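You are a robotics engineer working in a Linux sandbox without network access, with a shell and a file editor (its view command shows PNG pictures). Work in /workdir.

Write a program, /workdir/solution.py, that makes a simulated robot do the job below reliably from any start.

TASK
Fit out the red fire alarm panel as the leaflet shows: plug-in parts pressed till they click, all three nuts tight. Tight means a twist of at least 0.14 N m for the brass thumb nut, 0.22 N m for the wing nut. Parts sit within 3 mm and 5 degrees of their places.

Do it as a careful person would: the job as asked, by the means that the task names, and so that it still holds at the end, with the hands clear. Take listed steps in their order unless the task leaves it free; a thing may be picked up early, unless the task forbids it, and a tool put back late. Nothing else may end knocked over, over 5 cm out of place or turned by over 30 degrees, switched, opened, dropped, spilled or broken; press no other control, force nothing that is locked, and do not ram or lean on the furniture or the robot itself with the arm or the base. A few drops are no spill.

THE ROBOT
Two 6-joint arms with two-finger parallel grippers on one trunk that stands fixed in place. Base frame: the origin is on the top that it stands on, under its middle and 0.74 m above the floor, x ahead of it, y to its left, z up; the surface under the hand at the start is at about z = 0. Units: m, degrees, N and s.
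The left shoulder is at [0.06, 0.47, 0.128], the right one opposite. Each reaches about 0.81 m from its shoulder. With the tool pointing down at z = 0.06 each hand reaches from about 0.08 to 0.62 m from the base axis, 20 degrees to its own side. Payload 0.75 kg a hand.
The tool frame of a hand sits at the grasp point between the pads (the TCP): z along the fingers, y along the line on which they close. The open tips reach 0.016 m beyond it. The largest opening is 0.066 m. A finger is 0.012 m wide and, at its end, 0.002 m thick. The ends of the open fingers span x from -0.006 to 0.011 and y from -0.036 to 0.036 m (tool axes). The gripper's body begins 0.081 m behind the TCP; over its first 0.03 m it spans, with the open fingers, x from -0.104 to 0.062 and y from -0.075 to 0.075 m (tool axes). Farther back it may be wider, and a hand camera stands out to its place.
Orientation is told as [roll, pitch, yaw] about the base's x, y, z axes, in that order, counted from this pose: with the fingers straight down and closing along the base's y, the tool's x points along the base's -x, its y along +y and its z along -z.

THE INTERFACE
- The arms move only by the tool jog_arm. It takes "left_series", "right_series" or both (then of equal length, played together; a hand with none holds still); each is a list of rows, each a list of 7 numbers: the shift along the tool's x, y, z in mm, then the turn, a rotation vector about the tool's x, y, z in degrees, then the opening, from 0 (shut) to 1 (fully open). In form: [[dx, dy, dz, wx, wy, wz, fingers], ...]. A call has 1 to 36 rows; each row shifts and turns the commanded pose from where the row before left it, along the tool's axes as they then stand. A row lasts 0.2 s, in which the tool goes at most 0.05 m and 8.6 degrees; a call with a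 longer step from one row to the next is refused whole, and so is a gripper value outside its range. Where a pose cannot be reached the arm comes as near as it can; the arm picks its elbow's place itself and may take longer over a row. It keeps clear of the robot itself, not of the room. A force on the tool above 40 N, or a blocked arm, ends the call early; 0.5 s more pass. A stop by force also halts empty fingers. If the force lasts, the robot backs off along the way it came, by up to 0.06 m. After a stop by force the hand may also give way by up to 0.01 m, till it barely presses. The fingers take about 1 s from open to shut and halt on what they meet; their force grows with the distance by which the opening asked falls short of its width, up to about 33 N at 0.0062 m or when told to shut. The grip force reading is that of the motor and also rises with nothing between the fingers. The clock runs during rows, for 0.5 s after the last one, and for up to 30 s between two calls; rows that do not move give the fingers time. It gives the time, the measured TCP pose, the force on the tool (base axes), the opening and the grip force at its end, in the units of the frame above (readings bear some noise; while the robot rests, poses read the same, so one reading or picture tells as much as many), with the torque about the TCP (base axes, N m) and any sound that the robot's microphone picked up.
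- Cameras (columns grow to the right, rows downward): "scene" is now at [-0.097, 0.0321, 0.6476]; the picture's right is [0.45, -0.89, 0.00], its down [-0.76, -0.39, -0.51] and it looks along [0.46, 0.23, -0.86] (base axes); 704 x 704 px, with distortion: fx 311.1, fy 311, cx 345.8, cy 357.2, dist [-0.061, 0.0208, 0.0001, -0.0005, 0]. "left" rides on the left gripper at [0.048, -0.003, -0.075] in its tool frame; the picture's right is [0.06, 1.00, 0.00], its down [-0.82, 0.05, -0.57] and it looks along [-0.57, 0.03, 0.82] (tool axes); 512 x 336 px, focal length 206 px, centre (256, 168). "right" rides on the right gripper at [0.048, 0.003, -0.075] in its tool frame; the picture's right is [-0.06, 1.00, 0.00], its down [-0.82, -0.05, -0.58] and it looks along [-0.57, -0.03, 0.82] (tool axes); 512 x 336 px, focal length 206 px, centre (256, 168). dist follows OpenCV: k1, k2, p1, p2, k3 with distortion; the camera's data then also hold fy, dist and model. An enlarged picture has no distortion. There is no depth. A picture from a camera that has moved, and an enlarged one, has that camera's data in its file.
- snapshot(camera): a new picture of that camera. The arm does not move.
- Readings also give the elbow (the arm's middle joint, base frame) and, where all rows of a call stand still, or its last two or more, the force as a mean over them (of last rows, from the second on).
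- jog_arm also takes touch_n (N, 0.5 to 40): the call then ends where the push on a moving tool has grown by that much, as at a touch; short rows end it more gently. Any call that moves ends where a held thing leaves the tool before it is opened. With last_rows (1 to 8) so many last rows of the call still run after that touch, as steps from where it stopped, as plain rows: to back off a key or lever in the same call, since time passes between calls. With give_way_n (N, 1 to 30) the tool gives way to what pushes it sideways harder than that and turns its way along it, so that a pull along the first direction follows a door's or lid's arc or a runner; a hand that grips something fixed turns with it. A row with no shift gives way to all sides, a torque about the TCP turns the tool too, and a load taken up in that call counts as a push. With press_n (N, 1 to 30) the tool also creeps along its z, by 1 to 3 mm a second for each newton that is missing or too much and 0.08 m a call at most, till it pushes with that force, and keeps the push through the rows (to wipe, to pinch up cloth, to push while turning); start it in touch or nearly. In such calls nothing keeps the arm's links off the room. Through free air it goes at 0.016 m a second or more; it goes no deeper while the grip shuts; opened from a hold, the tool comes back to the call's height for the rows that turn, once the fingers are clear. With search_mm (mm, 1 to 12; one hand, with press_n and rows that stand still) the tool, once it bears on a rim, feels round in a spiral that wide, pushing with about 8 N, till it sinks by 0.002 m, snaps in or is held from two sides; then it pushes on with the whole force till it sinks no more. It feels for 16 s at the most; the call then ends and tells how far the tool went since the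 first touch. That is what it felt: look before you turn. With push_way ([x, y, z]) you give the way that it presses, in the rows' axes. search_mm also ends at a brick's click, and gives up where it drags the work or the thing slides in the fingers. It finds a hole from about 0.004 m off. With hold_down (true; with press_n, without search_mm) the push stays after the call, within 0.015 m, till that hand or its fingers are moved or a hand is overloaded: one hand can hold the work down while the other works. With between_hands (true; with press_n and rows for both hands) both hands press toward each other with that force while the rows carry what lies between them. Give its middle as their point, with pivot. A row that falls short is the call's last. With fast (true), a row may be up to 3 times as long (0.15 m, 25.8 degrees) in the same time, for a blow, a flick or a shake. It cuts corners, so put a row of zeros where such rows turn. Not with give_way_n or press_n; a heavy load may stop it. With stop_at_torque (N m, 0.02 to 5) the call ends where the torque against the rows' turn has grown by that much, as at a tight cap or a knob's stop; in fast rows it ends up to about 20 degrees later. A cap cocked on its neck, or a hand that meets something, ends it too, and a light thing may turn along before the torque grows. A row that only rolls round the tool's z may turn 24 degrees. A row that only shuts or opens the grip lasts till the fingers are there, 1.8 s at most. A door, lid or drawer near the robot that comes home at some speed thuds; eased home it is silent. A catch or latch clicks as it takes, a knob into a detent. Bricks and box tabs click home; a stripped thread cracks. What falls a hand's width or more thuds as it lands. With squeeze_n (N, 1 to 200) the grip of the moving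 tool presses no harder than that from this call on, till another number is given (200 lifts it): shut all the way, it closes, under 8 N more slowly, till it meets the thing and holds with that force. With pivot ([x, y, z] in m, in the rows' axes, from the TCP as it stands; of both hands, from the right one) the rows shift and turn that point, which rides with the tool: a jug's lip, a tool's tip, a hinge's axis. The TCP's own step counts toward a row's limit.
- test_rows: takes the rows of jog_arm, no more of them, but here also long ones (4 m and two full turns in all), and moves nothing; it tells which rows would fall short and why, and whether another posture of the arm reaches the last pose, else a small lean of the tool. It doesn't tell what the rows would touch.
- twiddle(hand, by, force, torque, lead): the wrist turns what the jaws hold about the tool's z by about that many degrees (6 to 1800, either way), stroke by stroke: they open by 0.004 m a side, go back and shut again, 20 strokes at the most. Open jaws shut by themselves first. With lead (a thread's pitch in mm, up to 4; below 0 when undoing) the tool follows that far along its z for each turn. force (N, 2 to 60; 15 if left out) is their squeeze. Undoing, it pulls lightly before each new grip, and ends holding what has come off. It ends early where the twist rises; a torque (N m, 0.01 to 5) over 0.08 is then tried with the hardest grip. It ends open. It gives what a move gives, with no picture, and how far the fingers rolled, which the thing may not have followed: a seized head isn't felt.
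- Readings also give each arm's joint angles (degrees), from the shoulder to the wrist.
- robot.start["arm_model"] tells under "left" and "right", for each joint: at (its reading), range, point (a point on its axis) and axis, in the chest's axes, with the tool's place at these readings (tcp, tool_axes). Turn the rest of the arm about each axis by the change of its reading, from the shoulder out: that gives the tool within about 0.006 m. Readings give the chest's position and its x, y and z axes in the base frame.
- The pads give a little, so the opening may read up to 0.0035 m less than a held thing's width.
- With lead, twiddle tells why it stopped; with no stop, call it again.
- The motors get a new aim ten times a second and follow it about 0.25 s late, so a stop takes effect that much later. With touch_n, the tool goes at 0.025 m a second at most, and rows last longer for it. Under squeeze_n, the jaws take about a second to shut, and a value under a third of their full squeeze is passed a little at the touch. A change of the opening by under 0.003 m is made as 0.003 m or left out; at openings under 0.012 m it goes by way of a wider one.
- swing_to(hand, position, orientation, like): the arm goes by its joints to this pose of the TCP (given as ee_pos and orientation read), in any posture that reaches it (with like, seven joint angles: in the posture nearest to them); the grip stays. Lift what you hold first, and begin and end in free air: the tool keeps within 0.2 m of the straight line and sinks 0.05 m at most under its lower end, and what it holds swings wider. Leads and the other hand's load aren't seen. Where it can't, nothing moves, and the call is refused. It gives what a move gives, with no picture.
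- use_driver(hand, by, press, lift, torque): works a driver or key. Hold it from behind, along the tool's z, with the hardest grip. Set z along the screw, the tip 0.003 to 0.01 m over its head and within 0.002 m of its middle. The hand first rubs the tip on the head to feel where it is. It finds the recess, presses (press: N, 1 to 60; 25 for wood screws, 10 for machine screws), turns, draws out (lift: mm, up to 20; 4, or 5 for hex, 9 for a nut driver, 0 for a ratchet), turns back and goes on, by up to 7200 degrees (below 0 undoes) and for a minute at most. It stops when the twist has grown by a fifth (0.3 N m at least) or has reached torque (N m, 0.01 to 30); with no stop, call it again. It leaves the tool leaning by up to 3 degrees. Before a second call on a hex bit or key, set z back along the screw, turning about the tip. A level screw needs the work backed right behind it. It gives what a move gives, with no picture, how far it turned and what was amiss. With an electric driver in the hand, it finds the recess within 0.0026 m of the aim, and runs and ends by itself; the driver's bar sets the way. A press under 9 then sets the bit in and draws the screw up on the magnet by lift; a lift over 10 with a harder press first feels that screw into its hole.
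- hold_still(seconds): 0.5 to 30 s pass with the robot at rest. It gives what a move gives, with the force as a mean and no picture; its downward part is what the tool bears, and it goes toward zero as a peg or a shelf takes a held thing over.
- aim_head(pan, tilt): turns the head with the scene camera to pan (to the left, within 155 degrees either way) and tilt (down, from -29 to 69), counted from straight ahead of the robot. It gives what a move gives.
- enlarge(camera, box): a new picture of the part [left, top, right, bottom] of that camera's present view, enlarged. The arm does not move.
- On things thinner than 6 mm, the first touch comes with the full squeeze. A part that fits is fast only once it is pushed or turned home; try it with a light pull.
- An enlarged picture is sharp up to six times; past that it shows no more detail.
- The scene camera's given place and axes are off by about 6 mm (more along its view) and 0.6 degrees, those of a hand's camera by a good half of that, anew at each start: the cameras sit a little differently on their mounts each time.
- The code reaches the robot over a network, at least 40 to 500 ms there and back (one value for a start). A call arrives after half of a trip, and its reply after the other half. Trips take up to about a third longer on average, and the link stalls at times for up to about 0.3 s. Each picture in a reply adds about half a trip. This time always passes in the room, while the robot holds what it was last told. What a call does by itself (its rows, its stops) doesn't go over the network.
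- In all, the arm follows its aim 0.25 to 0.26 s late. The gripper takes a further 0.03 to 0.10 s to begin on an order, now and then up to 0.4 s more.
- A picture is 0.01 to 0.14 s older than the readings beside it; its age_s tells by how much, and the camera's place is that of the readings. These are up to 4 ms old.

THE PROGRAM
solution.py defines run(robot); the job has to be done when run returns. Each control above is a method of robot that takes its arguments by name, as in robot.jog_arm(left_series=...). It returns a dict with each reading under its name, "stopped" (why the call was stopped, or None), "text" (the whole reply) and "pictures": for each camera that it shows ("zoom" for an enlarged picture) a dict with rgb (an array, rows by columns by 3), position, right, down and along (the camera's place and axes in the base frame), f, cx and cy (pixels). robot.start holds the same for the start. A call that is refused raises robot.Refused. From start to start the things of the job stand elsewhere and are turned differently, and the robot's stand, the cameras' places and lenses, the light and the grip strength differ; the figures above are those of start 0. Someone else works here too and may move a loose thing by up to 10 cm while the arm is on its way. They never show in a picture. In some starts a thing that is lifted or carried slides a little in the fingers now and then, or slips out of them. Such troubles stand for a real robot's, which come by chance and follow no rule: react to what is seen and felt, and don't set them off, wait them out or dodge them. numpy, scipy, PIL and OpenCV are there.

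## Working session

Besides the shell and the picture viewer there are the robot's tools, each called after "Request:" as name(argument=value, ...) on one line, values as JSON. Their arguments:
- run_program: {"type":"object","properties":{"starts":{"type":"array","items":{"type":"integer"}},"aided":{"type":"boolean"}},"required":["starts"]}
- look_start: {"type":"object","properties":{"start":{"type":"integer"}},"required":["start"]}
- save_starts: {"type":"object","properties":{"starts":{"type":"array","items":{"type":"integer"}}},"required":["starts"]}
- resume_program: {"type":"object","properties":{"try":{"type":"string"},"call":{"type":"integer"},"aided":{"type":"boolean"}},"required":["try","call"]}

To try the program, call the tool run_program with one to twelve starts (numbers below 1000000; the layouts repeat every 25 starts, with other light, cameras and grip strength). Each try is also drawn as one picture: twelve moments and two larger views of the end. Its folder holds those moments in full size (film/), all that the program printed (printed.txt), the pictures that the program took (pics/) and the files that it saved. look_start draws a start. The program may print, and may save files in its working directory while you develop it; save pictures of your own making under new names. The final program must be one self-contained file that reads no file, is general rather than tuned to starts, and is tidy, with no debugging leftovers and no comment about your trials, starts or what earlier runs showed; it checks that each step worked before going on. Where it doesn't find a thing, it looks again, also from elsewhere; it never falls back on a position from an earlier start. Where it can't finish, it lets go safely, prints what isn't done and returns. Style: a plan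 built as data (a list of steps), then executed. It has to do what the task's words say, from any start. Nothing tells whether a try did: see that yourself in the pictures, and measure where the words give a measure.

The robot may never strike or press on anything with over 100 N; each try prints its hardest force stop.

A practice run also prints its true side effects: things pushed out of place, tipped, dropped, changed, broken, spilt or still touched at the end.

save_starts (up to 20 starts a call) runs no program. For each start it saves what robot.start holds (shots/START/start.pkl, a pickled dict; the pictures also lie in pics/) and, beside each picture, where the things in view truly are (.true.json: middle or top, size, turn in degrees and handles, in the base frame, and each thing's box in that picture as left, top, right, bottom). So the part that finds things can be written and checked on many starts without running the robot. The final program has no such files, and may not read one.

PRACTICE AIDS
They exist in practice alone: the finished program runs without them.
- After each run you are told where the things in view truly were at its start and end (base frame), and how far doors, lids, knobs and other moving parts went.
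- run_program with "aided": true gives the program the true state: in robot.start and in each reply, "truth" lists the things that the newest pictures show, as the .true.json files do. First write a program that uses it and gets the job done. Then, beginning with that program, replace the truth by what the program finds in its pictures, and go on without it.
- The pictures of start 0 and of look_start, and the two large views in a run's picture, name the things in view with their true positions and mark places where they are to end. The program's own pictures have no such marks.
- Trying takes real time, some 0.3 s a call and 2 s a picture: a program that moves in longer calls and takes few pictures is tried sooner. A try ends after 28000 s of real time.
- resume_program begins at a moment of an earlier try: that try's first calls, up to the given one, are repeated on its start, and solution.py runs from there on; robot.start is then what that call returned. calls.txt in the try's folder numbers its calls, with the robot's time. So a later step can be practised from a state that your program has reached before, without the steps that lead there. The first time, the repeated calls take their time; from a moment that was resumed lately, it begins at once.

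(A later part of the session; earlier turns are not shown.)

```bash
cd /workdir; cat tmp/t71.py; echo ------; cat tmp/t72.py; echo -----; cat tmp/t73.py; echo ----; cat tmp/falls.txt
```

```text
exec(open('/workdir/dev/replay.py').read())
FALLS=eval(open('/workdir/tmp/falls.txt').read())
def strangeness(view, bodies):
    """How far each pixel is from anything that the known things would show there or close by, from 0 to 1."""
    grid = np.stack(np.meshgrid(np.arange(1, view.width, 2), np.arange(1, view.height, 2)), -1).astype(float)
    _, which, _, colour, normal = view.cast(grid.reshape(-1, 2), [*bodies, *view.screens])
    sorts, sort = np.unique(np.c_[which, colour, normal[:, 2] > 0.7], axis=0, return_inverse=True)
    tones, sort = view.sample(view.tones, grid), sort.reshape(grid.shape[:2])
    tones = chroma(tones) + 0.2 * tones.mean(2, keepdims=True)
    change = np.ones(sort.shape, np.float32)
    for i, (body, *paint, _) in enumerate(sorts):
        near = cv2.dilate((sort == i).astype(np.uint8), np.ones((5, 5))) > 0
        usual = np.median(tones[sort == i], axis=0)
        change[near] = np.minimum(change[near], np.linalg.norm(tones[near] - usual, axis=1) * (body < len(bodies)))
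    return cv2.resize(change ** 4 / (change ** 4 + 0.17 ** 4), (view.width, view.height))
if __name__=='__main__':
    ims=[]
    for run,i,name in FALLS[int(sys.argv[1]):int(sys.argv[2])]:
        p=load(run)[i];J,A=job_at(p);v=view_of(p);t0=time.time()
        s=strangeness(v,[t.body for t in placed(J.things) if t.kind not in FACING_ROBOT]);print(run,i,name,round(v.f),time.time()-t0)
        ims+=[cv2.resize(x,(384,252)) for x in (v.rgb,(255*s[...,None].repeat(3,2)).astype('u1'))]
    out(ims,4)
------
exec(open('/workdir/tmp/t71.py').read().split("if __name__")[0])
def fallen(S, kind, view, debug=None):
    bodies=[t.body for t in placed(S.things) if t.kind not in FACING_ROBOT]
    cue = strangeness(view, bodies) * np.sqrt(S.likeness(kind.tint * (1, 1, 1, 2.5), S.tint(view.tones), kind is THUMB_NUT))
    radius, rng = norm(kind.size) / 2, np.random.default_rng(0)
    size = radius * view.f / (view.T[2, 3] - 0.03)
    blobs = cv2.GaussianBlur(cue, (0, 0), size / 2.5, borderType=cv2.BORDER_CONSTANT)
    bare = copy.copy(view); bare.rgb = view.rgb * cue[..., None] + (1 - cue[..., None]) * (200, 0, 200)
    pixels = pixel_grid(view, np.zeros(2), (view.width, view.height))
    best = Fit(None)
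    for _ in range(2):
        pixel = np.array(np.unravel_index(blobs.argmax(), blobs.shape)[::-1])
        cv2.circle(blobs, pixel.tolist(), int(size), 0, -1)
        near = pixel_grid(view, pixel - 1.4 * size, pixel + 1.4 * size); weights = view.sample(cue, near)
        floor = view.T[2, 3] + view.rays(near)[:, 2] * view.cast(near, bodies)[0]
        floor = np.average(np.maximum(floor, 0), weights=weights + 1e-6)
        others = bodies_near(S.things, view.on_level(pixel, floor))
        def overlap(T):
            inside = view.behind([(kind.shape, T)], near, 1)
            return weights @ inside / (inside.sum() + weights @ ~inside + 1e-6)
        poses = [pose(view.on_level(pixel, floor + kind.size.min() / 2 + rng.uniform(0, radius / 2 + 0.008)), R) @ pose(-kind.middle) for R in Rotation.random(1500 // min(kind.turns, 3), rng).as_matrix()]
        for reach, keep, spread in ((0.5, 20, 10), (0.2, 10, 5), (0.1, 8, 0)):
            found = search(bare, kind.shape, poses, reach * radius, (), radius / 20, 4 * keep, level=False)
            found = sorted(found, key=lambda f: -f[0] * overlap(f[1]))[:keep]
            poses = [nudged(T, np.r_[unit(apply(T, kind.middle) - view.T[:3, 3]) * rng.normal(0, spread * MM), rng.normal(0, spread * DEG, 3)], apply(T, kind.middle)) for _, T in found for _ in range(12)]
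        for _, T in found:
            fit = refine([view], kind.shape, T, doubt(0.01, 0.15), others, (7, 4, 2.2, 1.3))
            e = fit.score - borrowed(view, kind.shape, fit.T, others); o = overlap(fit.T)
            fit.score = e * o ** 0.5; fit.info = (round(e, 2), round(o, 2), fit.count)
            best = max(best, fit, key=lambda f: f.score)
        if debug is not None: debug.append((round(best.score, 2), best.info))
    return best, bare
import copy
if __name__=='__main__':
    ims=[]
    for run,i,name in FALLS[int(sys.argv[1]):int(sys.argv[2])]:
        L=load(run);p=L[i];J,A=job_at(p);v=view_of(p);t0=time.time()
        S=Survey([view_of(q) for q in L[i:i+3]],J.things);D=[];K=KINDS[name]
        f,bare=fallen(S,K,v,D);print(run,i,name,D,apply(inverse(J.case.T)@f.T,K.middle)*1000,'low',round(apply(f.T,K.corners)[:,2].min()*1000),round(time.time()-t0,1))
        ims+=[draw(v,[(K.shape,f.T)],2 if K.size.max()<.05 else 1,crop=(306,280))]
    out(ims,5)
-----
exec(open('/workdir/dev/replay.py').read())
L=load('030_start208');ims=[]
for i in (86,88,89,94):
    p=L[i];J,A=job_at(p);t=J.of_kind(STRAP)[0];t.examined=i!=88
    try: J.sight(A,t,reach=.014 if i==88 else .008)
    except Trouble as e: print(e)
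    print(i,[(round(f.score,2),f.count) for f in FITS],t.T is not None and (t.middle*1000,lean(t.T)/DEG))
    ims.append(draw(view_of(p),[(t.shape,t.T)] if t.T is not None else []))
out(ims)
----
[('030_start200', 54, 'battery'), ('030_start200', 237, 'strap'), ('030_start200', 267, 'wing nut'), ('030_start201', 58, 'thumb nut'), ('030_start202', 87, 'strap'), ('030_start203', 54, 'thumb nut'), ('030_start203', 98, 'power supply'), ('030_start204', 54, 'battery'), ('030_start204', 256, 'wing nut'), ('030_start205', 54, 'thumb nut'), ('030_start205', 80, 'thumb nut'), ('030_start205', 152, 'power supply'), ('030_start206', 87, 'strap'), ('030_start207', 81, 'thumb nut'), ('030_start207', 150, 'power supply'), ('030_start208', 54, 'battery'), ('030_start209', 63, 'thumb nut'), ('030_start210', 89, 'wing nut'), ('030_start211', 66, 'thumb nut')]
```

```bash
cd /workdir; sed -n 232,352p src/k_job.py
```

```text
        best = votes.argmax() if thing.votes is None else ((votes := votes + 0.75 * thing.votes) + (0.03, 0, 0, 0)).argmax()
        thing.votes = votes[np.arange(4) ^ best]
        return flips[best] if best else FLIPS[0]

    def face(self, arm, thing, near):
        """Takes a hand, this one if it can, to where it sees a thing well; gives that hand's arm."""
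        for arm, near in ((arm, near), (other := self.other_arm(arm), other.joints)):
            if (goal := viewpoint(arm, thing, self.others(thing), near)) is not None:
                self.travel(self.use(arm), goal, FULL_OPENING)
                return arm
        raise Trouble(f"the {thing.kind.name} cannot be looked at")

    def examine(self, arm, thing, near):
        """Looks at a thing aslant, for its exact place, its way up and the places of its neighbours."""
        arm = self.face(arm, thing, near)
        wide, surroundings = arm.look(), thing.blocks[None] + np.r_[0, 0, 0, [0.04] * 3, [0] * 9]
        for other in placed(self.others(thing)):
            if not other.fitted and clearance(surroundings, other.blocks)[0] < 0:
                stiffness = doubt((4 * MM, 4 * MM, 0.5 * MM), (0.5 * DEG, 0.5 * DEG, 2 * DEG))
                for _, T in search(wide, other.shape, [other.T], 9 * MM, self.around(other), keep=1):
                    fit = refine([wide], other.shape, T, stiffness, self.around(other), guess=other.T)
                    other.T = fit.T if fit.score > 0.45 and fit.count > 25 else other.T
        view = self.sight(arm, thing, reach=0.014)
        thing.T, thing.examined = thing.T @ self.tell_way_up(thing, view, thing.T), True

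    def sight_held(self, arm, thing, view):
        """Fits the held thing, which may have slid along the pads or swivelled between them; gives the fit's score."""
        tool, before = arm.tool, thing.grasp

        def along_pads(grasp):
            return tool @ nudged(thing.gripped, difference(grasp, thing.gripped) * (1, 0, 1, 0, 1, 0))

        guess, others, pads = along_pads(before), self.around(thing, tool[:3, 3]), tool @ pose((PAD_MIDDLE, 0, TIP - 2 * MM))
        stiffness = doubt((2 * MM, 0.6 * MM, 2 * MM), (2 * DEG, 4 * DEG, 1.5 * DEG), tool)
        fit = first = refine([view], thing.shape, tool @ before, stiffness, others, (5, 2.5, 1.3, 0.9), guess)
        for enough, angles, reach, handicap in SWIVELS:
            if fit.score < enough:
                poses = [pads @ turn(y=a * DEG) @ shift(z=z * MM) @ inverse(pads) @ guess for a in angles for z in (0, -4, 4)]
                for _, T in search(view, thing.shape, poses, reach, others, 0.5 * MM, 5, level=False):
                    other = refine([view], thing.shape, T, stiffness, others, (4, 2, 1.3, 0.9), along_pads(inverse(tool) @ T))
                    other.score = other.score * min(other.count / max(first.count, 1), 1) ** 0.5 - handicap
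                    fit = max(fit, other, key=lambda f: f.score)
        if fit.score > 0.3:
            thing.grasp = inverse(tool) @ fit.T
        if norm(difference(thing.grasp, before)[3:]) > 25 * DEG:
            raise Trouble(f"the {thing.kind.name} has swivelled in the fingers")
        return fit.score

    def look_at_held(self, arm, thing, beyond=0.0, strict=False):
        """Checks on the held thing, in a picture that also shows so much beneath it; with strict, it has to be made out."""
        if not arm.holds(thing.width):
            raise Trouble(f"the {thing.kind.name} is not in the fingers")
        middle = apply(shift(z=-beyond / 2) @ arm.tool @ thing.grasp, thing.kind.middle)
        view = arm.look(middle, norm(thing.kind.size) / 2 + beyond / 2 + 0.01)
        if not thing.askew and self.sight_held(arm, thing, view) < 0.22 and strict:
            raise Trouble(f"the {thing.kind.name} cannot be made out in the fingers")
        return view

    def sight_panel(self, views, step):
        """Fits the case or the board in close views, and then the sharp edges inside the case if they matter."""
        stiffness, spreads = doubt((1.5 * MM, 1.5 * MM, 0.5 * MM), (0.15 * DEG, 0.15 * DEG, 0.5 * DEG)), (5, 2.5, 1.3, 0.9)

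        def fit_of(base, shape, reach=0):
            others = [t.body for t in self.others(base) if t.fitted and t is not self.case]
            starts = [T for _, T in search(views[-1], shape, [base.T], reach, others, keep=2)] if reach else [base.T]
            return max((refine(views, shape, T, stiffness, others, spreads) for T in starts), key=lambda f: f.score, default=Fit(base.T))

        base = self.of_kind(step.base)[0]
        fit = fit_of(base, base.kind.shape)
        if fit.score < 0.42:
            fit = max(fit, fit_of(base, base.kind.shape, 0.012), key=lambda f: f.score - 0.08 * (f is not fit))
        if fit.score < 0.25:
            self.case.examined, self.stale = False, True
            raise Trouble("the panel is not where it was")
        self.move_panel(fit.T @ inverse(base.T))
        if (base is self.case or step.twist) and (fit := fit_of(self.case, CASE.close)).score > 0.42:
            self.move_panel(fit.T @ inverse(self.case.T))

    def sight_stud(self, arm, thing, step, above):
        """Looks past the held part at the end of the tall stud, since the batteries hide too much of the case."""
        def tip(T):
            return apply(T, STUD_END.high.max(0) - (3 * MM, 3 * MM, 0))

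        self.travel(arm, peephole(arm, above, thing, tip(self.case.T), obstacles(self.things)))
        screens, others = [(thing.shape, arm.tool @ thing.grasp)], [t.body for t in self.things if t.fitted and t.kind in (STRAP, BATTERY)]
        for _ in range(2):
            view, stiffness = arm.look(tip(self.case.T), 0.025, screens), doubt((3 * MM, 3 * MM, 0.2 * MM), 0.02 * DEG)
            starts = search(view, STUD_END, [self.case.T], 8 * MM, others, 0.4 * MM, 2)
            fit = max((refine([view], STUD_END, T, stiffness, others) for _, T in starts), key=lambda f: f.score, default=Fit(self.case.T))
            if fit.score > 0.33:
                return self.move_panel(shift(*(tip(fit.T) - tip(self.case.T))[:2]))
            self.sight_panel([arm.look(screens=screens)], step)

    def fit_seated(self, view, thing, step):
        others, tips, spreads = self.around(thing), (0.5 if step.twist else 2) * DEG, (7, 3.5, 1.8, 1)
        stiffness = doubt((1.2 * MM, 1.2 * MM, 2 * MM), (tips, tips, 8 * DEG))
        guess = pose((*self.seat(step)[:2, 3], thing.T[2, 3]), upright(thing.T))
        fit = refine([view], thing.shape, guess, stiffness, others, spreads)
        if fit.score < 0.5:
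            yaws = range(0, 360 // thing.kind.turns if step.twist else 1, 15)
            poses = [shift(z=z * MM) @ guess @ turn(z=yaw * DEG) for z in ((0,) if thing.wound else (0, 5)) for yaw in yaws]
            fits = [refine([view], thing.shape, T, stiffness, others, spreads) for _, T in search(view, thing.shape, poses, 4 * MM, others)]
            fit = max([fit, *fits], key=lambda f: f.score - 0.05 * (f is not fit))
        if not step.twist and not self.sits(fit.T, step):
            home = refine([view], thing.shape, guess, doubt(0.3 * MM, 0.2 * DEG), others, spreads[2:])
            fit = home if home.score > max(fit.score - 0.12, 0.45) else fit
        return fit

    def sight_seated(self, arm, thing, step, last_look=True):
        """Fits a part in its seat, for its height and the way it points; one that is not there at the last look counts as loose.

        A nut on its stud tells by itself how the panel has crept."""
        view = arm.look(thing.middle, norm(thing.kind.size) / 2 + 0.028)
        if step.twist and (fit := self.fit_seated(view, thing, step)).score > 0.4 and self.sits(fit.T, step):
            self.move_panel(shift(*(fit.T - self.seat(step))[:2, 3]))
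        else:
            self.sight_panel([view], step)
            fit = self.fit_seated(view, thing, step)
        if fit.score < 0.3 or not self.sits(fit.T, step):
            if last_look and not thing.wound:
                thing.T, thing.fitted, thing.examined = fit.T, False, False
```

```bash
cd /workdir; cat src/i_survey.py src/h_clearance.py
```

```text
# ---------------------------------------------------------------------------
# Finding things: pictures are laid onto a map of the bench, on which colour and edges tell where to look closer.
# ---------------------------------------------------------------------------

SUPPORTS, FACING_ROBOT = (MAT, REST, CASE, BOARD), (LEAFLET, NEIGHBOUR)
WORKPLACE_HALF_WIDTH = 0.57
SCREEN_TINT = np.array([0, -0.27, 0.3, 0.3])
ROBOT_BLOCKS = blocks(np.eye(4), spans([span(5, 0, 100, 100, 0, 15), span(-20, 0, 100, 66, 0, 250)]
                                       + [span(60, y, *size) for y in (-470, 470)
                                          for size in ((204, 130, 0, 12), (130, 204, 0, 12), (124, 124, 0, 100))]))


class Thing:
    """One thing on the bench. T is its pose, or None while that is not known.

    While a hand holds it, grasp is its pose in the tool's frame, and gripped that pose as it was planned."""

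    def __init__(self, kind):
        self.kind, self.T = kind, None
        self.votes, self.examined, self.fitted, self.wound, self.secured = None, False, False, False, False
        self.holder, self.grasp, self.gripped, self.width, self.askew = None, None, None, 0, False
        self.last_seen, self.bound_for, self.misses, self.failures = None, None, [], 0

    def doubt(self):
        """It was not seen where it should be: it is looked at once more if it had been examined, else sought."""
        if not self.examined:
            self.misses.append(self.middle)
            self.last_seen, self.T = self.T, None
        self.examined = False

    @property
    def shape(self):
        """A block's marks count once it is known which way up it is."""
        return self.kind.shape if self.kind.marked and self.votes is None else self.kind.close

    @property
    def middle(self):
        return apply(self.T, self.kind.middle)

    @property
    def body(self):
        return self.shape, self.T

    @property
    def blocks(self):
        return blocks(self.T, self.kind.hull)


def placed(things):
    return [thing for thing in things if thing.T is not None and not thing.holder]


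def bodies_near(things, point, reach=0.07):
    return [t.body for t in placed(things) if norm(t.middle - point) < reach + norm(t.kind.size) / 2]


def ground_at(things, point):
    """The height of what a loose part at this spot would lie on."""
    levels = [0.0]
    for thing in placed(things):
        if thing.kind in SUPPORTS and (np.abs(apply(inverse(thing.T), point)[:2]) < thing.kind.hull[0, 3:5]).all():
            levels.append(thing.T[2, 3] + 2 * thing.kind.hull[0, 5])
    return max(levels)


class Survey:
    CELL, LEVEL, CORNER, CELLS = 1.5 * MM, 0.01, np.array([-0.02, -0.64]), (489, 1060)
    GOOD, FAIR, SURE = 0.33, 0.42, 0.52

    def __init__(self, views, things):
        self.views, self.things = views, things
        self.points = self.point(np.moveaxis(np.indices(self.CELLS, np.float32), 0, -1))
        self.source, margin = np.full(self.CELLS, -1, np.int8), np.zeros(self.CELLS, np.float32)
        tones = np.zeros((*self.CELLS, 3), np.float32)
        for i, view in enumerate(views):
            pixels = view.pixels(self.points)
            inside = np.minimum(pixels, np.array([view.width, view.height]) - 1 - pixels).min(2)
            better = (inside > margin) & (view.depth(self.points) > 0.03) & ~view.behind(view.screens, pixels, 9)
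            tones[better], margin[better], self.source[better] = view.sample(view.tones, pixels)[better], inside[better], i
        self.seen = cv2.erode((self.source >= 0).astype(np.uint8), np.ones((5, 5))) > 0
        self.edges = edge_maps(tones, 0.012 + views[0].grain)
        bare = self.seen & ~self.covered(placed(things)) & (np.abs(self.points[..., 0] - 0.3) < 0.25)
        self.bench = np.median(tones[bare if bare.any() else self.seen], axis=0)
        self.tints = self.tint(tones)

    def point(self, cells):
        flat = self.CORNER.astype(np.float32) + np.float32(self.CELL) * cells
        return np.concatenate([flat, np.full_like(flat[..., :1], self.LEVEL)], -1)

    def tint(self, tones):
        return (tones - self.bench) @ np.array([[1 / 3, 1, 0], [1 / 3, -1, 1], [1 / 3, 0, -1]], np.float32)

    def paint(self, outlines, filled):
        """The cells onto which the cameras see these sets of points."""
        result = np.zeros(self.CELLS, bool)
        for i, view in enumerate(self.views):
            mask, eye = np.zeros(self.CELLS, np.uint8), view.T[:3, 3]
            for points in outlines:
                flat = eye + (points - eye) * ((eye[2] - self.LEVEL) / np.maximum(eye[2] - points[:, 2:], 0.05))
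                cells = np.rint((flat[:, :2] - self.CORNER) / self.CELL).astype(np.int32)
                if filled:
                    cv2.fillConvexPoly(mask, cv2.convexHull(cells[:, ::-1]), 1)
                else:
                    mask[tuple(cells[((cells >= 0) & (cells < self.CELLS)).all(1)].T)] = 1
            result |= (self.source == i) & (mask if filled else cv2.dilate(mask, np.ones((4, 4)))).astype(bool)
        return result

    def covered(self, things):
        return self.paint(corners_of(np.vstack([ROBOT_BLOCKS, *(thing.blocks for thing in things)])), True)

    def enclosure(self, free):
        """How far each cell is ringed, at the distance of a small part's outline, by edges."""
        sides = []
        for k, edges in enumerate(self.edges):
            way = np.array([math.cos(k * math.pi / 8), math.sin(k * math.pi / 8)])

            def stroke(start, end):
                ends = (tuple(int(round(v)) for v in 11 + at) for at in (start, end))
                return cv2.line(np.zeros((23, 23), np.uint8), *ends, 1)

            along = stroke(3 * way[::-1] * (1, -1), 3 * way[::-1] * (-1, 1))[8:15, 8:15].astype(np.float32)
            edges = cv2.filter2D(edges * free, -1, along / along.sum())
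            sides.append([cv2.dilate(edges, stroke(4 * sign * way, 10.5 * sign * way), borderValue=0) for sign in (-1, 1)])
        rings = [(sum(four) - np.maximum.reduce(four)) / 3 for four in (sides[k] + sides[k + 4] for k in range(4))]
        return cv2.GaussianBlur(np.maximum.reduce(rings), (0, 0), 2)

    def oddness(self, free):
        """How much each cell differs from the bench, or from the flat thing, that lies beneath it."""
        zones, result = np.zeros(self.CELLS, np.int8), np.zeros(self.CELLS, np.float32)
        for i, thing in enumerate((t for t in placed(self.things) if t.kind in SUPPORTS), 1):
            zones[self.paint(corners_of(thing.blocks[:1]), True)] = i
        for i in np.unique(zones[free]):
            plain = zone = free & (zones == i)
            for limit in (0.3, 0.12, 0.12):
                share = cv2.blur(plain.astype(np.float32), (45, 45))[..., None] + 1e-4
                change = np.linalg.norm(self.tints - cv2.blur(self.tints * plain[..., None], (45, 45)) / share, axis=2)
                plain = zone & (change < limit)
            result[zone] = (change ** 4 / (change ** 4 + 0.11 ** 4))[zone]
        return result

    @staticmethod
    def likeness(tint, tints, glares=False):
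        """How well tints go with a given one; where a thing glares, its colour is washed out."""
        leeway = np.array([tint[3], *[0.06 + 0.17 * norm(tint[1:3])] * 2], np.float32)
        usual = np.array([tint[:3], tint[:3] * (1, 0.2, 0.65) + (0.7, 0, 0)], np.float32)[:1 + glares]
        return np.exp(-0.5 * np.min([(((tints - one) / leeway) ** 2).sum(-1) for one in usual], 0))

    def cue(self, kind, free):
        """For each cell, how likely a thing of this kind is there, and for a flat one how it would be turned."""
        alike, texture = self.likeness(kind.tint, self.tints, kind is THUMB_NUT), np.maximum.reduce(self.edges)
        if kind.size.max() < CARD.size.max():
            unlined = ~self.paint([apply(t.T, t.kind.shape.points) for t in placed(self.things) if t.kind in SUPPORTS], False)
            odd = np.abs(cv2.GaussianBlur(alike * self.oddness(free & unlined), (0, 0), 6))
            return np.sqrt(odd) * (self.enclosure(free & unlined) + 0.01) * free, None
        if kind in (SUPPLY, DISPLAY, BATTERY, CARD):
            marks = np.sqrt(alike) * texture if kind in (SUPPLY, DISPLAY) else np.minimum(alike, 0.6)
            marks = marks + 3 * self.likeness(SCREEN_TINT, self.tints) if kind is DISPLAY else marks
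            return cv2.GaussianBlur(marks * free, (0, 0), kind.size.max() / 5 / self.CELL) * free, None
        marks = np.where(free, texture if kind is LEAFLET else np.sqrt(alike), 0.3 * (kind is REST))
        coarse = cv2.resize(marks, None, fx=1 / 3, fy=1 / 3, interpolation=cv2.INTER_AREA)
        half = kind.size[:2] * (1, 2.8 if kind is LEAFLET else 1) / 2
        reach = int(norm(half + 0.02) / self.CELL / 3)
        grid = np.moveaxis(np.indices((2 * reach + 1,) * 2) - reach, 0, -1) * 3 * self.CELL
        yaws, matches = (np.arange(-98, -81, 4) if kind in FACING_ROBOT else np.arange(0, 180, 4)) * DEG, []
        for yaw in yaws:
            beyond = (np.abs(grid @ turn(z=yaw)[:2, :2]) - half).max(2)
            template = (beyond < 0) - 1.0 * ((beyond > 0) & (beyond < 0.02))
            matches.append(cv2.filter2D(coarse, -1, template.astype(np.float32), borderType=cv2.BORDER_CONSTANT))
        return tuple(cv2.resize(m, self.CELLS[::-1], interpolation=cv2.INTER_NEAREST)
                     for m in (np.max(matches, 0), yaws[np.argmax(matches, 0)]))

    def best_views(self, point):
        return sorted(self.views, key=lambda v: -np.min([p := v.pixels(point), (v.width, v.height) - p]))

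    def settle(self, kind, T, others):
        """Fits a thing from a rough pose; its score counts edges and colour."""
        radius, leaning = norm(kind.size) / 2, kind is BOARD or np.abs(T[2, :3]).max() < math.cos(3 * DEG)
        views = self.best_views(apply(T, kind.middle))
        views = [view for view in views if norm(view.T[:3, 3] - views[0].T[:3, 3]) < MM][:1 if radius < 0.1 else 2]
        tips = 4 * DEG if leaning or radius < 0.045 else 0.4 * DEG
        stiffness = doubt((0.01, 0.01, 6 * MM if leaning and radius > 0.03 else 1.5 * MM), (tips, tips, 0.2))
        fit = refine(views, kind.shape, T, stiffness, others, (4, 2.2, 1.3) if radius < 0.06 else (9, 5, 2.5, 1.3))
        fit.score -= borrowed(views[0], kind.shape, fit.T, others) if kind.grips else 0
        spots = apply(fit.T, kind.middle + kind.size * np.random.default_rng(0).uniform(-0.45, 0.45, (150, 3)))
        pixels = views[0].pixels(spots)
        pixels = pixels[views[0].inside(pixels)]
        pixels = pixels[views[0].cast(pixels, [(kind.shape, fit.T), *others])[1] == 0]
        tints = self.tint(views[0].sample(views[0].tones, pixels)) if len(pixels) > 20 else None
        alike = [0] if tints is None else self.likeness(kind.tint, tints, kind is THUMB_NUT)
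        fit.score *= min(1.0, float(np.percentile(alike, 75)) / 0.5) ** 0.5
        return fit

    def locate(self, kind, spot, view, yaw, anyhow):
        """The best fit of a thing near a spot of the map, lying as it mostly does or anyhow."""
        others = [] if kind is CASE else bodies_near(self.things, spot)
        radius, poses = norm(kind.size) / 2, []
        for rest in kind.rests if anyhow or kind in (THUMB_NUT, WING_NUT) else kind.rests[:1]:
            ground = 8 * MM if kind is BOARD else 0 if yaw is not None else ground_at(self.things, spot)
            height = apply(kind.resting(rest, 0, 0, ground), kind.middle)[2]
            x, y, _ = view.on_level(view.pixels(spot), min(height, 0.015) if kind in SUPPORTS else height)
            whole = 360 / max(kind.turns if abs(rest[2, 2]) > 0.9 else 1, 2 if kind.marked or kind in FACING_ROBOT else 1)
            if yaw is None:
                yaws = np.arange(0, whole, 15 if radius < 0.03 else 10) * DEG
            else:
                yaws = yaw + np.add.outer(np.arange(0, whole, 180), (-3, 0, 3)).ravel() * DEG
            poses += [kind.resting(turn(z=a) @ rest, x, y, ground) for a in yaws]
        reach, grain = min(12 * MM + 0.3 * radius, 0.03), max(0.9 * MM, radius / 40)
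        starts = search(view, kind.shape, poses, reach, others, grain, keep=4 if yaw is None else 2)
        starts = [T for score, T in starts if score > 0.8 * starts[0][0]]
        if kind is BOARD:
            starts = [T @ turn(y=a * DEG) for T in starts[:1] for a in (0, 7, -7)] + starts[1:]
        fit = max((self.settle(kind, T, others) for T in starts), key=lambda f: f.score, default=Fit(None))
        if anyhow and kind.grips and 0.15 < fit.score < self.SURE:
            fit = fit_leaning(view, kind.shape, fit, lambda T: self.settle(kind, T, others), others, grain)
        return fit

    def confirm(self, thing):
        """Checks that a thing is still about where it was; forgets its place if it is not."""
        kind, view, T, thing.T = thing.kind, self.best_views(thing.middle)[0], thing.T, None
        others = [] if kind in SUPPORTS else bodies_near(self.things, T[:3, 3])
        starts = search(view, kind.shape, [T], 5 * MM + 0.06 * kind.size.max(), others, 1.2 * MM, keep=1)
        fit = self.settle(kind, starts[0][1], others) if starts else Fit(None)
        thing.T, thing.last_seen = fit.T if fit.score > self.GOOD else None, T

    def spots(self, kind, anywhere):
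        """Where to look for a thing of this kind, the likeliest first: (point, view, yaw)."""
        beneath = () if kind in SUPPORTS else SUPPORTS if anywhere else (MAT, REST)
        free = self.seen & ~self.covered([t for t in placed(self.things) if t.kind not in beneath])
        for centre in [t for t in placed(self.things) if t.kind in (CASE, LEAFLET) and kind is not NEIGHBOUR][-1:]:
            free &= np.abs(self.points[..., 1] - centre.T[1, 3]) < WORKPLACE_HALF_WIDTH
        cue, yaws = self.cue(kind, free)
        apart = int(np.clip(0.3 * kind.size.max(), 0.012, 0.035) / self.CELL)
        if yaws is None:
            cue = cue * (cue == cv2.dilate(cue, np.ones((apart, apart))))
        while cue.max() > 0:
            cell = np.unravel_index(cue.argmax(), cue.shape)
            cv2.circle(cue, (int(cell[1]), int(cell[0])), apart, 0, -1)
            yield self.points[cell].astype(float), self.views[self.source[cell]], None if yaws is None else yaws[cell]

    def find(self, thing, least_score, anywhere=False, tries=None):
        """Looks for a thing where and how it mostly lies, or else in every way."""
        kind, best = thing.kind, Fit(None, least_score)
        enough = self.FAIR if kind in (*SUPPORTS, NEIGHBOUR) else self.SURE
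        for spot, view, yaw in itertools.islice(self.spots(kind, anywhere), tries or (9 if anywhere else 5)):
            fit = self.locate(kind, spot, view, yaw, anywhere)
            if fit.score > best.score:
                middle = apply(fit.T, kind.middle)
                fit.score -= 0.08 * sum(norm(p - middle) < 0.014 for p in thing.misses)
                taken = any(norm(t.middle - middle) < 0.012 for t in placed(self.things) if t.kind not in SUPPORTS)
                best = fit if fit.score > best.score and not taken else best
            if best.T is not None and best.score > enough:
                break
        thing.T, thing.votes, thing.examined = best.T, None, False


# ---------------------------------------------------------------------------
# Clearance. A block is a row of numbers: middle, half size, and a 3 x 3 matrix of axes.
# ---------------------------------------------------------------------------

FAR_ENOUGH = 12 * MM
PAD_MIDDLE, TIP = 4.3 * MM, 16 * MM


def blocks(T, boxes):
    """Boxes carried by one or many poses."""
    T = T[..., None, :, :]
    middles = (T[..., :3, :3] @ boxes[..., :3, None])[..., 0] + T[..., :3, 3]
    return np.concatenate([middles, np.broadcast_to(boxes[..., 3:], middles.shape),
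                           np.broadcast_to(T[..., :3, :3].reshape(*T.shape[:-2], 9), (*middles.shape[:-1], 9))], -1)


@functools.lru_cache(maxsize=None)
def hand_boxes(narrow, wide):
    """The room that the hand needs while its fingers move between two openings, given in millimetres."""
    rows = [(-40, 40, -80, 80, -78, -115), (28, 70, -18, 18, -64, -104), (-120, -36, -28, 28, -100, -169),
            (-45, 45, -50, 50, -112, -245)]
    for side in (-1, 1):
        for near, far in itertools.pairwise((0, 3, 8, 15, 25, 37, 50)):
            rows.append((-0.6 - 0.346 * far, 9.6 + 0.198 * far, side * (narrow / 2 + 0.095 * near),
                         side * (wide / 2 + 1.9 + 0.44 * far), 16 - near, 16 - far))
        rows.append((-26, 33, side * (narrow / 2 + 4), side * (wide / 2 + 32), -34, -81))
    return spans(rows)


def extents(group):
    return (np.abs(group[..., 6:].reshape(*group.shape[:-1], 3, 3)) @ group[..., 3:6, None])[..., 0]


def gaps(a, b):
    """The distance between the blocks of each pair, or somewhat less; below nothing where they overlap."""
    axes = a[:, 6:].reshape(-1, 3, 3).transpose(0, 2, 1)
    R, t = axes @ b[:, 6:].reshape(-1, 3, 3), axes @ (b[:, :3] - a[:, :3])[..., None]
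    size, ha, hb = np.abs(R), a[:, 3:6, None], b[:, None, 3:6]
    i, j = [1, 2, 0], [2, 0, 1]
    of_a = np.abs(t) - ha - (size * hb).sum(2, keepdims=True)
    of_b = np.abs((t * R).sum(1, keepdims=True)) - hb - (size * ha).sum(1, keepdims=True)
    of_both = (np.abs(t[:, j] * R[:, i] - t[:, i] * R[:, j]) - ha[:, i] * size[:, j] - ha[:, j] * size[:, i]
               - hb[..., i] * size[..., j] - hb[..., j] * size[..., i])
    of_both = np.where(size < 0.999, of_both / np.sqrt(np.maximum(1 - R ** 2, 1e-3)), -1.0)
    return np.maximum.reduce([g.max((1, 2)) for g in (of_a, of_b, of_both)])


def clearance(moving, fixed, most=FAR_ENOUGH):
    """For each set of moving blocks, the least distance from the fixed ones, counted up to so much."""
    least = np.full(len(moving), most)
    reach, size = extents(moving) + most, extents(fixed)
    low, high = moving[..., :3] - reach, moving[..., :3] + reach
    for block, below, above in zip(fixed, fixed[:, :3] - size, fixed[:, :3] + size):
        if len(moving) and (low.min((0, 1)) < above).all() and (high.max((0, 1)) > below).all():
            which, piece = np.nonzero(((low < above) & (high > below)).all(2))
            np.minimum.at(least, which, gaps(moving[which, piece], np.broadcast_to(block, (len(which), len(block)))))
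    return least


def corners_of(group):
    signs = np.array(list(itertools.product((-1, 1), repeat=3)))
    return group[:, None, :3] + (signs * group[:, None, 3:6]) @ group[:, 6:].reshape(-1, 3, 3).transpose(0, 2, 1)
```

```bash
cd /workdir; cat src/d_vision.py
```

```text
# ---------------------------------------------------------------------------
# Vision: shapes are matched to the edges of pictures.
# ---------------------------------------------------------------------------

def tone(rgb):
    """Colours on a scale where equal ratios look about equally far apart."""
    return np.log(np.asarray(rgb, np.float32) + np.float32(22))


def chroma(tones):
    return tones - tones.mean(-1, keepdims=True)


def dye_share(chromas, dye):
    """How much of a hue there is in colours, from 0 to 1."""
    hue = unit(chroma(tone(dye)))
    along = chromas @ hue
    return np.clip((along - np.linalg.norm(chromas - along[..., None] * hue, axis=-1) - 0.03) / 0.3, 0, 1)


def edge_maps(tones, faint):
    """How much edge there is in each of eight directions; a slope as small as faint counts half."""
    gx, gy = cv2.Scharr(tones, -1, 1, 0) / 32, cv2.Scharr(tones, -1, 0, 1) / 32
    xx, xy, yy = (gx * gx).sum(2), (gx * gy).sum(2), (gy * gy).sum(2)
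    strength = np.hypot(xx - yy, 2 * xy)
    strength = strength / (strength + np.float32(faint) ** 2)
    angle = np.arctan2(2 * xy, xx - yy)
    maps = [strength * np.maximum(np.cos(angle - np.float32(k * math.pi / 4)), 0) ** 2 for k in range(8)]
    return [cv2.GaussianBlur(m, (0, 0), 0.7) for m in maps]


def camera_pose(picture):
    axes = np.stack([picture["right"], picture["down"], picture["along"]], 1)
    return pose(picture["position"], Rotation.from_matrix(axes).as_matrix())


class View:
    """A picture without distortion, its camera's pose, and (shape, pose) pairs that may hide things in it."""

    def __init__(self, picture, T=None, screens=()):
        self.rgb = np.asarray(picture["rgb"])
        self.height, self.width = self.rgb.shape[:2]
        self.f = picture["f"]
        self.centre = np.array([picture["cx"], picture["cy"]]) - 0.5
        self.T = camera_pose(picture) if T is None else T
        self.screens = list(screens)
        self.reading = None

    @property
    @functools.lru_cache(maxsize=4)
    def tones(self):
        return cv2.GaussianBlur(tone(self.rgb), (0, 0), 0.8)

    def grain(self):
        steps = np.linalg.norm(self.tones[::4, 2::4] - self.tones[::4, :-2:4], axis=2) / 2
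        return max(float(np.median(steps)), 0.003)

    @functools.lru_cache(maxsize=3)
    def stain(self, dye):
        """How much of a hue each pixel has, once the colour cast is taken off."""
        chromas = chroma(self.tones)
        some = chromas[::4, ::4].reshape(-1, 3)
        return dye_share(chromas - np.average(some, 0, np.exp(-100 * (some ** 2).sum(1)) + 1e-9), dye).astype(np.float32)

    def pixels(self, points):
        q = (np.asarray(points) - self.T[:3, 3]) @ self.T[:3, :3]
        return self.centre + self.f * q[..., :2] / np.maximum(q[..., 2:], 1e-3)

    def depth(self, points):
        return (np.asarray(points) - self.T[:3, 3]) @ self.T[:3, 2]

    def rays(self, pixels):
        flat = (np.asarray(pixels) - self.centre) / self.f
        return np.concatenate([flat, np.ones_like(flat[..., :1])], -1) @ self.T[:3, :3].T

    def on_level(self, pixels, z):
        rays = self.rays(pixels)
        return self.T[:3, 3] + rays * ((z - self.T[2, 3]) / rays[..., 2:])

    def inside(self, pixels, margin=3):
        return ((pixels > margin) & (pixels < np.array([self.width, self.height]) - 1 - margin)).all(-1)

    def sample(self, image, pixels):
        grid = np.asarray(pixels, np.float32)
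        grid = grid if grid.ndim == 3 else grid[:, None]
        values = cv2.remap(image, grid[..., 0], grid[..., 1], cv2.INTER_LINEAR, borderMode=cv2.BORDER_REPLICATE)
        return values if np.ndim(pixels) == 3 else values[:, 0]

    def behind(self, bodies, pixels, blur):
        """Which of these pixels lie within the outlines of some bodies."""
        mask = np.zeros((self.height, self.width), np.uint8)
        for shape, T in bodies:
            for solid in shape.solids:
                cv2.fillConvexPoly(mask, cv2.convexHull(self.pixels(apply(T, solid.corners)).astype(np.int32)), 1)
        return self.sample(cv2.dilate(mask, np.ones((blur, blur))), pixels) > 0

    def cast(self, pixels, bodies):
        """What each pixel would show: depth, number of the body and of its solid, colour and face normal."""
        count = len(pixels)
        depth, which, part = np.full(count, 9.0), np.full(count, -1), np.full(count, -1)
        colour, normal = np.zeros((count, 3)), np.zeros((count, 3))
        rays = self.rays(pixels)
        for number, (shape, T) in enumerate(bodies):
            corners = apply(T, shape.boxes)
            spots = self.pixels(corners)
            low, high = spots.min(1), spots.max(1)
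            ray, solid = np.nonzero((pixels[:, :1] > low[:, 0]) & (pixels[:, :1] < high[:, 0])
                                    & (pixels[:, 1:] > low[:, 1]) & (pixels[:, 1:] < high[:, 1]))
            if not len(ray):
                continue
            eye = apply(inverse(T), self.T[:3, 3])
            outside = (shape.planes[..., :3] @ eye + shape.planes[..., 3])[solid]
            rate = np.einsum("ijk,ik->ij", shape.planes[solid, :, :3], rays[ray] @ T[:3, :3])
            reach = -outside / np.where(np.abs(rate) < 1e-9, 1e-9, rate)
            entering = np.where(rate <= -1e-9, reach, -9.0)
            face, near = entering.argmax(1), entering.max(1)
            hit = (near < np.where(rate > -1e-9, reach, 9.0).min(1)) & (near > 0) & (near < depth[ray])
            order = np.flatnonzero(hit)[np.argsort(-near[hit])]
            ray, solid = ray[order], solid[order]
            depth[ray], which[ray], part[ray] = near[order], number, solid
            colour[ray] = shape.colours[solid, face[order]]
            normal[ray] = shape.planes[solid, face[order], :3] @ T[:3, :3].T
        return depth, which, part, colour, normal

    @functools.lru_cache(maxsize=2)
    def slope(self, scale, dye=None):
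        """The edge maps at a reduced size; where a dye is sought, half of them is its own edges."""
        def small(image):
            return np.atleast_3d(cv2.resize(image, None, fx=1 / scale, fy=1 / scale, interpolation=cv2.INTER_AREA))

        maps = edge_maps(small(self.tones), 0.012 + 2.5 * self.grain / scale)
        return [(a + b) / 2 for a, b in zip(maps, edge_maps(small(self.stain(dye)).repeat(3, 2), 0.12))] if dye else maps


def pixel_grid(view, low, high):
    pixels = np.stack(np.meshgrid(*np.linspace(low, high, 70).T), -1).reshape(-1, 2)
    return pixels[view.inside(pixels)]


class Outline:
    """The edge points of a shape that a view should show, with the change of colour across each."""

    def __init__(self, view, shape, T, others=(), most=700):
        R = T[:3, :3]
        eye = apply(inverse(T), view.T[:3, 3])
        sight = unit(eye - shape.points)
        front_a, front_b = (sight * shape.face_a).sum(1) > 0, (sight * shape.face_b).sum(1) > 0
        bend = (shape.face_a * shape.face_b).sum(1)
        points = apply(T, shape.points)
        pixels = view.pixels(points)
        wanted = (front_a ^ front_b) | (front_a & front_b & (bend < 0.9))
        wanted &= view.inside(pixels) & (view.depth(points) > 0.02) & (np.abs((sight * shape.along).sum(1)) < 0.97)
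        index = np.flatnonzero(wanted)
        if len(index) > 2 * most:
            index = index[np.linspace(0, len(index) - 1, 2 * most).astype(int)]
        points, pixels = points[index], pixels[index]
        along = unit(view.pixels(points + shape.along[index] @ R.T * 1e-4) - pixels)
        across = np.c_[-along[:, 1], along[:, 0]]
        bodies = [(shape, T), *others, *view.screens]
        probes = np.vstack([pixels - 1.3 * across, pixels + 1.3 * across, pixels])
        depth, which, part, colour, normal = (a.reshape(3, len(index), *a.shape[1:]) for a in view.cast(probes, bodies))
        own = view.depth(points)
        depth = np.where((which == 0) & (part == shape.owner[index]), own, depth)
        shown = (depth[2] > own - 0.4 * MM) & (depth[:2] > own * (1 - 8 / view.f) - MM).all(0)
        shown &= (which <= len(others)).all(0)
        shades = tone(colour * (0.62 + 0.38 * np.clip(normal[..., 2:], -0.5, 1)))
        change = shades[1] - shades[0]
        bare = (which[:2] < 0).any(0)
        hue = chroma(shades)
        change[bare] = (hue[1] - hue[0])[bare]
        shown &= bare | (np.abs(change).max(1) > 0.01) | ((normal[0] * normal[1]).sum(1) < 0.9)
        shown &= (which[:2] >= 0).any(0)
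        index = index[shown]
        outward = unit(shape.face_a[index] + shape.face_b[index])
        limb = unit(np.cross(sight[index], shape.along[index]))
        limb *= np.sign((limb * outward).sum(1))[:, None]
        bulge = np.where((front_a ^ front_b)[index, None], limb, outward)
        inward = (shape.face_a[index] + shape.face_b[index]) / np.maximum(1 + bend[index, None], 0.5)
        self.index = index
        self.points = apply(T, shape.points[index] + shape.bevel[index, None] * (bulge - inward))
        self.pixels, self.across, self.change = view.pixels(self.points), across[shown], change[shown]
        self.weight = np.where(bare | (np.abs(change).max(1) > 0.2), 1.0, 0.6)[shown]
        self.view = view

    def measure(self, reach):
        """Finds the picture's edges across each point, up to so many pixels away."""
        view = self.view
        steps = np.arange(-reach - 2, reach + 3.0)
        line = self.pixels[:, None] + steps[:, None] * self.across[:, None]
        side = 1.5 * self.across[:, None, ::-1] * (1, -1)
        profile = sum(view.sample(view.tones, line + k * side) for k in (-1, 0, 1)) / 3
        slope = (profile[:, 2:] - profile[:, :-2]) / 2
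        size = np.linalg.norm(slope, axis=2)
        before, here, after = size[:, :-2], size[:, 1:-1], size[:, 2:]
        peak = (here > before) & (here >= after)
        self.offsets = steps[2:-2] + np.clip(0.5 * (after - before) / np.maximum(2 * here - before - after, 1e-6), -1, 1)
        agree = (slope[:, 1:-1] * unit(self.change)[:, None]).sum(2) / (here + 1e-6)
        hue = chroma(self.change)
        despite_glare = (slope[:, 1:-1] * unit(hue)[:, None]).sum(2) / (0.35 * here + 0.01)
        agree = np.where(np.linalg.norm(hue, axis=1, keepdims=True) > 0.3, np.maximum(agree, despite_glare), agree)
        trust = 0.95 * np.minimum(np.linalg.norm(self.change, axis=1) / 0.7, 1)[:, None]
        clear = here ** 2 / (here ** 2 + (0.006 + 2 * view.grain) ** 2) * (0.6 + 0.4 * here / (here + 0.1))
        self.votes = peak * clear * (1 - trust * np.clip(0.6 - agree, 0, 1))

    def rates(self, about):
        """Pixels across the edge for each of the six parts of a step of the shape."""
        view = self.view
        flat = (self.pixels - view.centre) / view.f
        push = np.c_[self.across, -(flat * self.across).sum(1)] @ view.T[:3, :3].T
        push *= (view.f / view.depth(self.points))[:, None]
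        return np.c_[push, np.cross(self.points - about, push)]

    def match(self, moved, spread):
        """The likeliest edge offset for each point, and the faith in it."""
        odds = self.votes * np.exp(-0.5 * ((self.offsets - moved[:, None]) / spread) ** 2)
        total = odds.sum(1)
        return (odds * self.offsets).sum(1) / (total + 1e-9), self.weight * total / (total + 0.25)

    def agreement(self, moved, spread=1.0):
        return (self.votes * np.exp(-0.5 * ((self.offsets - moved[:, None]) / spread) ** 2)).max(1)


def doubt(position, angle, axes=None):
    """The stiffness that holds a fit to its guess, from the likely errors along and about each axis."""
    stiffness = np.diag(1 / np.r_[np.broadcast_to(position, 3), np.broadcast_to(angle, 3)] ** 2)
    frame = np.kron(np.eye(2), np.eye(3) if axes is None else axes[:3, :3])
    return frame @ stiffness @ frame.T


class Fit:
    """A pose found in pictures: score is the share of the expected edges that are there."""

    def __init__(self, T, score=0.0, count=0, stiffness=None):
        self.T, self.score, self.count, self.stiffness = T, score, count, stiffness


def spill(view, shape, T, others):
    """The share of a shape's dye in the picture round it that lies outside it and belongs to nothing else."""
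    corners = view.pixels(apply(T, shape.boxes.reshape(-1, 3)))
    margin = 7 * MM * view.f / max(float(view.depth(apply(T, shape.middle))), 0.02)
    pixels = pixel_grid(view, corners.min(0) - margin, corners.max(0) + margin)
    if not len(pixels):
        return 1.0
    own = view.behind([(shape, T)], pixels, 5)
    _, which, _, colour, _ = view.cast(pixels, [*others, *view.screens])
    foreign = (which >= len(others)) | (dye_share(chroma(tone(colour)), shape.dye) > 0.3)
    stain = np.maximum(view.sample(view.stain(shape.dye), pixels) - 0.25, 0)
    return float((stain @ ~(own | foreign) + 3) / (stain @ (own | ~foreign) + 3))


def borrowed(view, shape, T, others):
    """The share of a shape's edges, beyond chance, that run on past its ends and so belong to something larger."""
    outline = Outline(view, shape, T, others, most=200)
    pixels, along = outline.pixels, outline.across[:, ::-1] * (1, -1)
    if len(pixels) < 8:
        return 0.0

    def edge_at(run, spread):
        outline.pixels = pixels + run * along
        outline.measure(4)
        return outline.agreement(np.zeros(len(pixels)), spread) * view.inside(outline.pixels)

    ends = view.pixels(apply(T, shape.boxes.reshape(-1, 3))) @ along.T - (pixels * along).sum(1)
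    mm = MM * view.f / view.depth(apply(T, shape.middle))
    beyond = [np.minimum(edge_at(end[:, None] + 2 * way, 2), edge_at(end[:, None] + 7 * way, 2.5))
              for end, way in ((ends.max(0), mm), (ends.min(0), -mm))]
    return max(float(np.average(np.minimum(edge_at(0, 1), np.maximum(*beyond)), weights=outline.weight)) - 0.12, 0.0)


def refine(views, shape, T, stiffness, others=(), spreads=(3.0, 1.5, 0.9), guess=None):
    """Moves a shape (or one shape for each view) till its edges lie on those of the views."""
    guess = T if guess is None else guess
    shapes = shape if isinstance(shape, list) else [shape] * len(views)
    fit = Fit(T)
    for spread in spreads:
        outlines = [o for o in (Outline(v, s, T, others) for v, s in zip(views, shapes)) if len(o.points)]
        if sum(len(o.points) for o in outlines) < 8:
            return Fit(T)
        for outline in outlines:
            outline.measure(int(2.5 * spread + 2))
        rates = [o.rates(T[:3, 3]) for o in outlines]
        step, away = np.zeros(6), difference(T, guess)
        for _ in range(5):
            seen, pull = np.zeros((6, 6)), -stiffness @ away
            for outline, J in zip(outlines, rates):
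                offset, faith = outline.match(J @ step, spread)
                faith = faith / (0.5 + spread) ** 2
                seen, pull = seen + (J.T * faith) @ J, pull + J.T @ (faith * offset)
            step = np.linalg.solve(seen + stiffness, pull)
        T = nudged(T, step)
        weights = np.concatenate([o.weight for o in outlines])
        agree = np.concatenate([o.agreement(J @ step) for o, J in zip(outlines, rates)])
        fit = Fit(T, float(agree @ weights / weights.sum()), len(weights), seen)
    if shapes[-1].dye:
        fit.score -= max(spill(views[-1], shapes[-1], T, others) - 0.04, 0)
    return fit


def search(view, shape, poses, reach, others=(), grain=0.7 * MM, keep=3, level=True):
    """Slides each pose over the view by up to reach; gives the best few as (score, pose)."""
    found = []
    for T in poses:
        middle = apply(T, shape.middle)
        size = view.f / max(float(view.depth(middle)), 0.02)
        scale = int(np.clip(round(grain * size), 1, 10))
        outline = Outline(view, shape, T, others, most=160)
        if len(outline.points) < 8:
            continue
        maps = view.slope(scale, shape.dye)
        span = max(1, int(reach * size / scale))
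        spots = np.rint((outline.pixels + 0.5) / scale - 0.5).astype(int)
        ways = np.rint(np.arctan2(outline.across[:, 1], outline.across[:, 0]) * 8 / math.pi).astype(int) % 8
        total = np.zeros((2 * span + 1, 2 * span + 1), np.float32)
        height, width = maps[0].shape
        for (u, v), way, weight in zip(spots, ways, outline.weight):
            left, top = max(u - span, 0), max(v - span, 0)
            patch = maps[way][top:min(v + span + 1, height), left:min(u + span + 1, width)]
            top, left = top - v + span, left - u + span
            total[top:top + patch.shape[0], left:left + patch.shape[1]] += np.float32(weight) * patch
        total /= outline.weight.sum()
        for _ in range(min(keep, 2)):
            v, u = np.unravel_index(total.argmax(), total.shape)
            pixel = view.pixels(middle) + scale * np.array([u - span, v - span])
            there = view.on_level(pixel, middle[2]) if level else view.T[:3, 3] + view.rays(pixel) * view.depth(middle)
            found.append((float(total[v, u]), pose(there - middle) @ T))
            total[max(v - 3, 0):v + 4, max(u - 3, 0):u + 4] = 0
    return sorted(found, key=lambda f: -f[0])[:keep]


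def fit_leaning(view, shape, fit, settle, others, grain):
    """Tries a thing tipped every way, as it is where it leans on something; settle fits it from a rough pose."""
    for tip in (24 * DEG, 12 * DEG):
        middle = apply(fit.T, shape.middle)
        poses = [nudged(fit.T, np.r_[0, 0, 0, tip * math.cos(a), tip * math.sin(a), spin * DEG], middle)
                 for a in np.arange(8) * math.pi / 4 for spin in (-8, 8)]
        tipped = [settle(T) for _, T in search(view, shape, poses, 4 * MM + shape.size.max() / 10, others, grain, level=False)]
        fit = max([fit, *tipped], key=lambda f: f.score - 0.05 * (f is not fit))
    return fit


def mark_evidence(view, marked, T, others):
    """Above nothing where a view shows the marks that a block in this pose would show, below where it lacks them."""
    corners = view.pixels(apply(T, marked.boxes[0]))
    pixels = pixel_grid(view, corners.min(0), corners.max(0))
    if not len(pixels):
        return 0.0
    depth, which, part, colour, normal = view.cast(pixels, [(marked, T), *others, *view.screens])
    odd = (part > 0) & (colour != marked.colours[0, 0]).any(1)
    local = apply(inverse(T), view.T[:3, 3] + view.rays(pixels) * depth[:, None])
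    inner = (which == 0) & ((np.abs(local - marked.middle) > marked.size / 2 - 1.3 * MM).sum(1) < 2)
    mm = MM * view.f / view.depth(apply(T, marked.middle))
    tones, evidence = view.sample(cv2.GaussianBlur(view.tones, (0, 0), mm / 4), pixels), 0.0
    for face, by_chance in ((T[:3, 2], 1.55), (-T[:3, 1], 2.8)):
        marks, plain = (inner & (normal @ face > 0.9) & wanted for wanted in (odd, part == 0))
        if min(marks.sum(), plain.sum()) > 15:
            u, v = ((pixels - pixels[plain].mean(0)) / mm / 10).T
            shading, weights = np.c_[np.ones_like(u), u, v, u * u, u * v, v * v], plain[:, None]
            for _ in range(3):
                oddness = np.linalg.norm(tones - shading @ np.linalg.lstsq(shading * weights, tones * weights, rcond=None)[0], axis=1)
                weights = (plain / (1 + (oddness / 0.03) ** 2))[:, None]
            contrast = (np.percentile(oddness[marks], 60) + 0.004) / (np.percentile(oddness[plain], 60) + 0.008)
            facing = face @ unit(view.T[:3, 3] - apply(T, marked.middle))
            evidence += 0.15 * np.clip(math.log(contrast / by_chance), -0.6, 1) * np.clip(2 * facing, 0, 1) * min(marks.sum() / 60, 1)
    return evidence
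```

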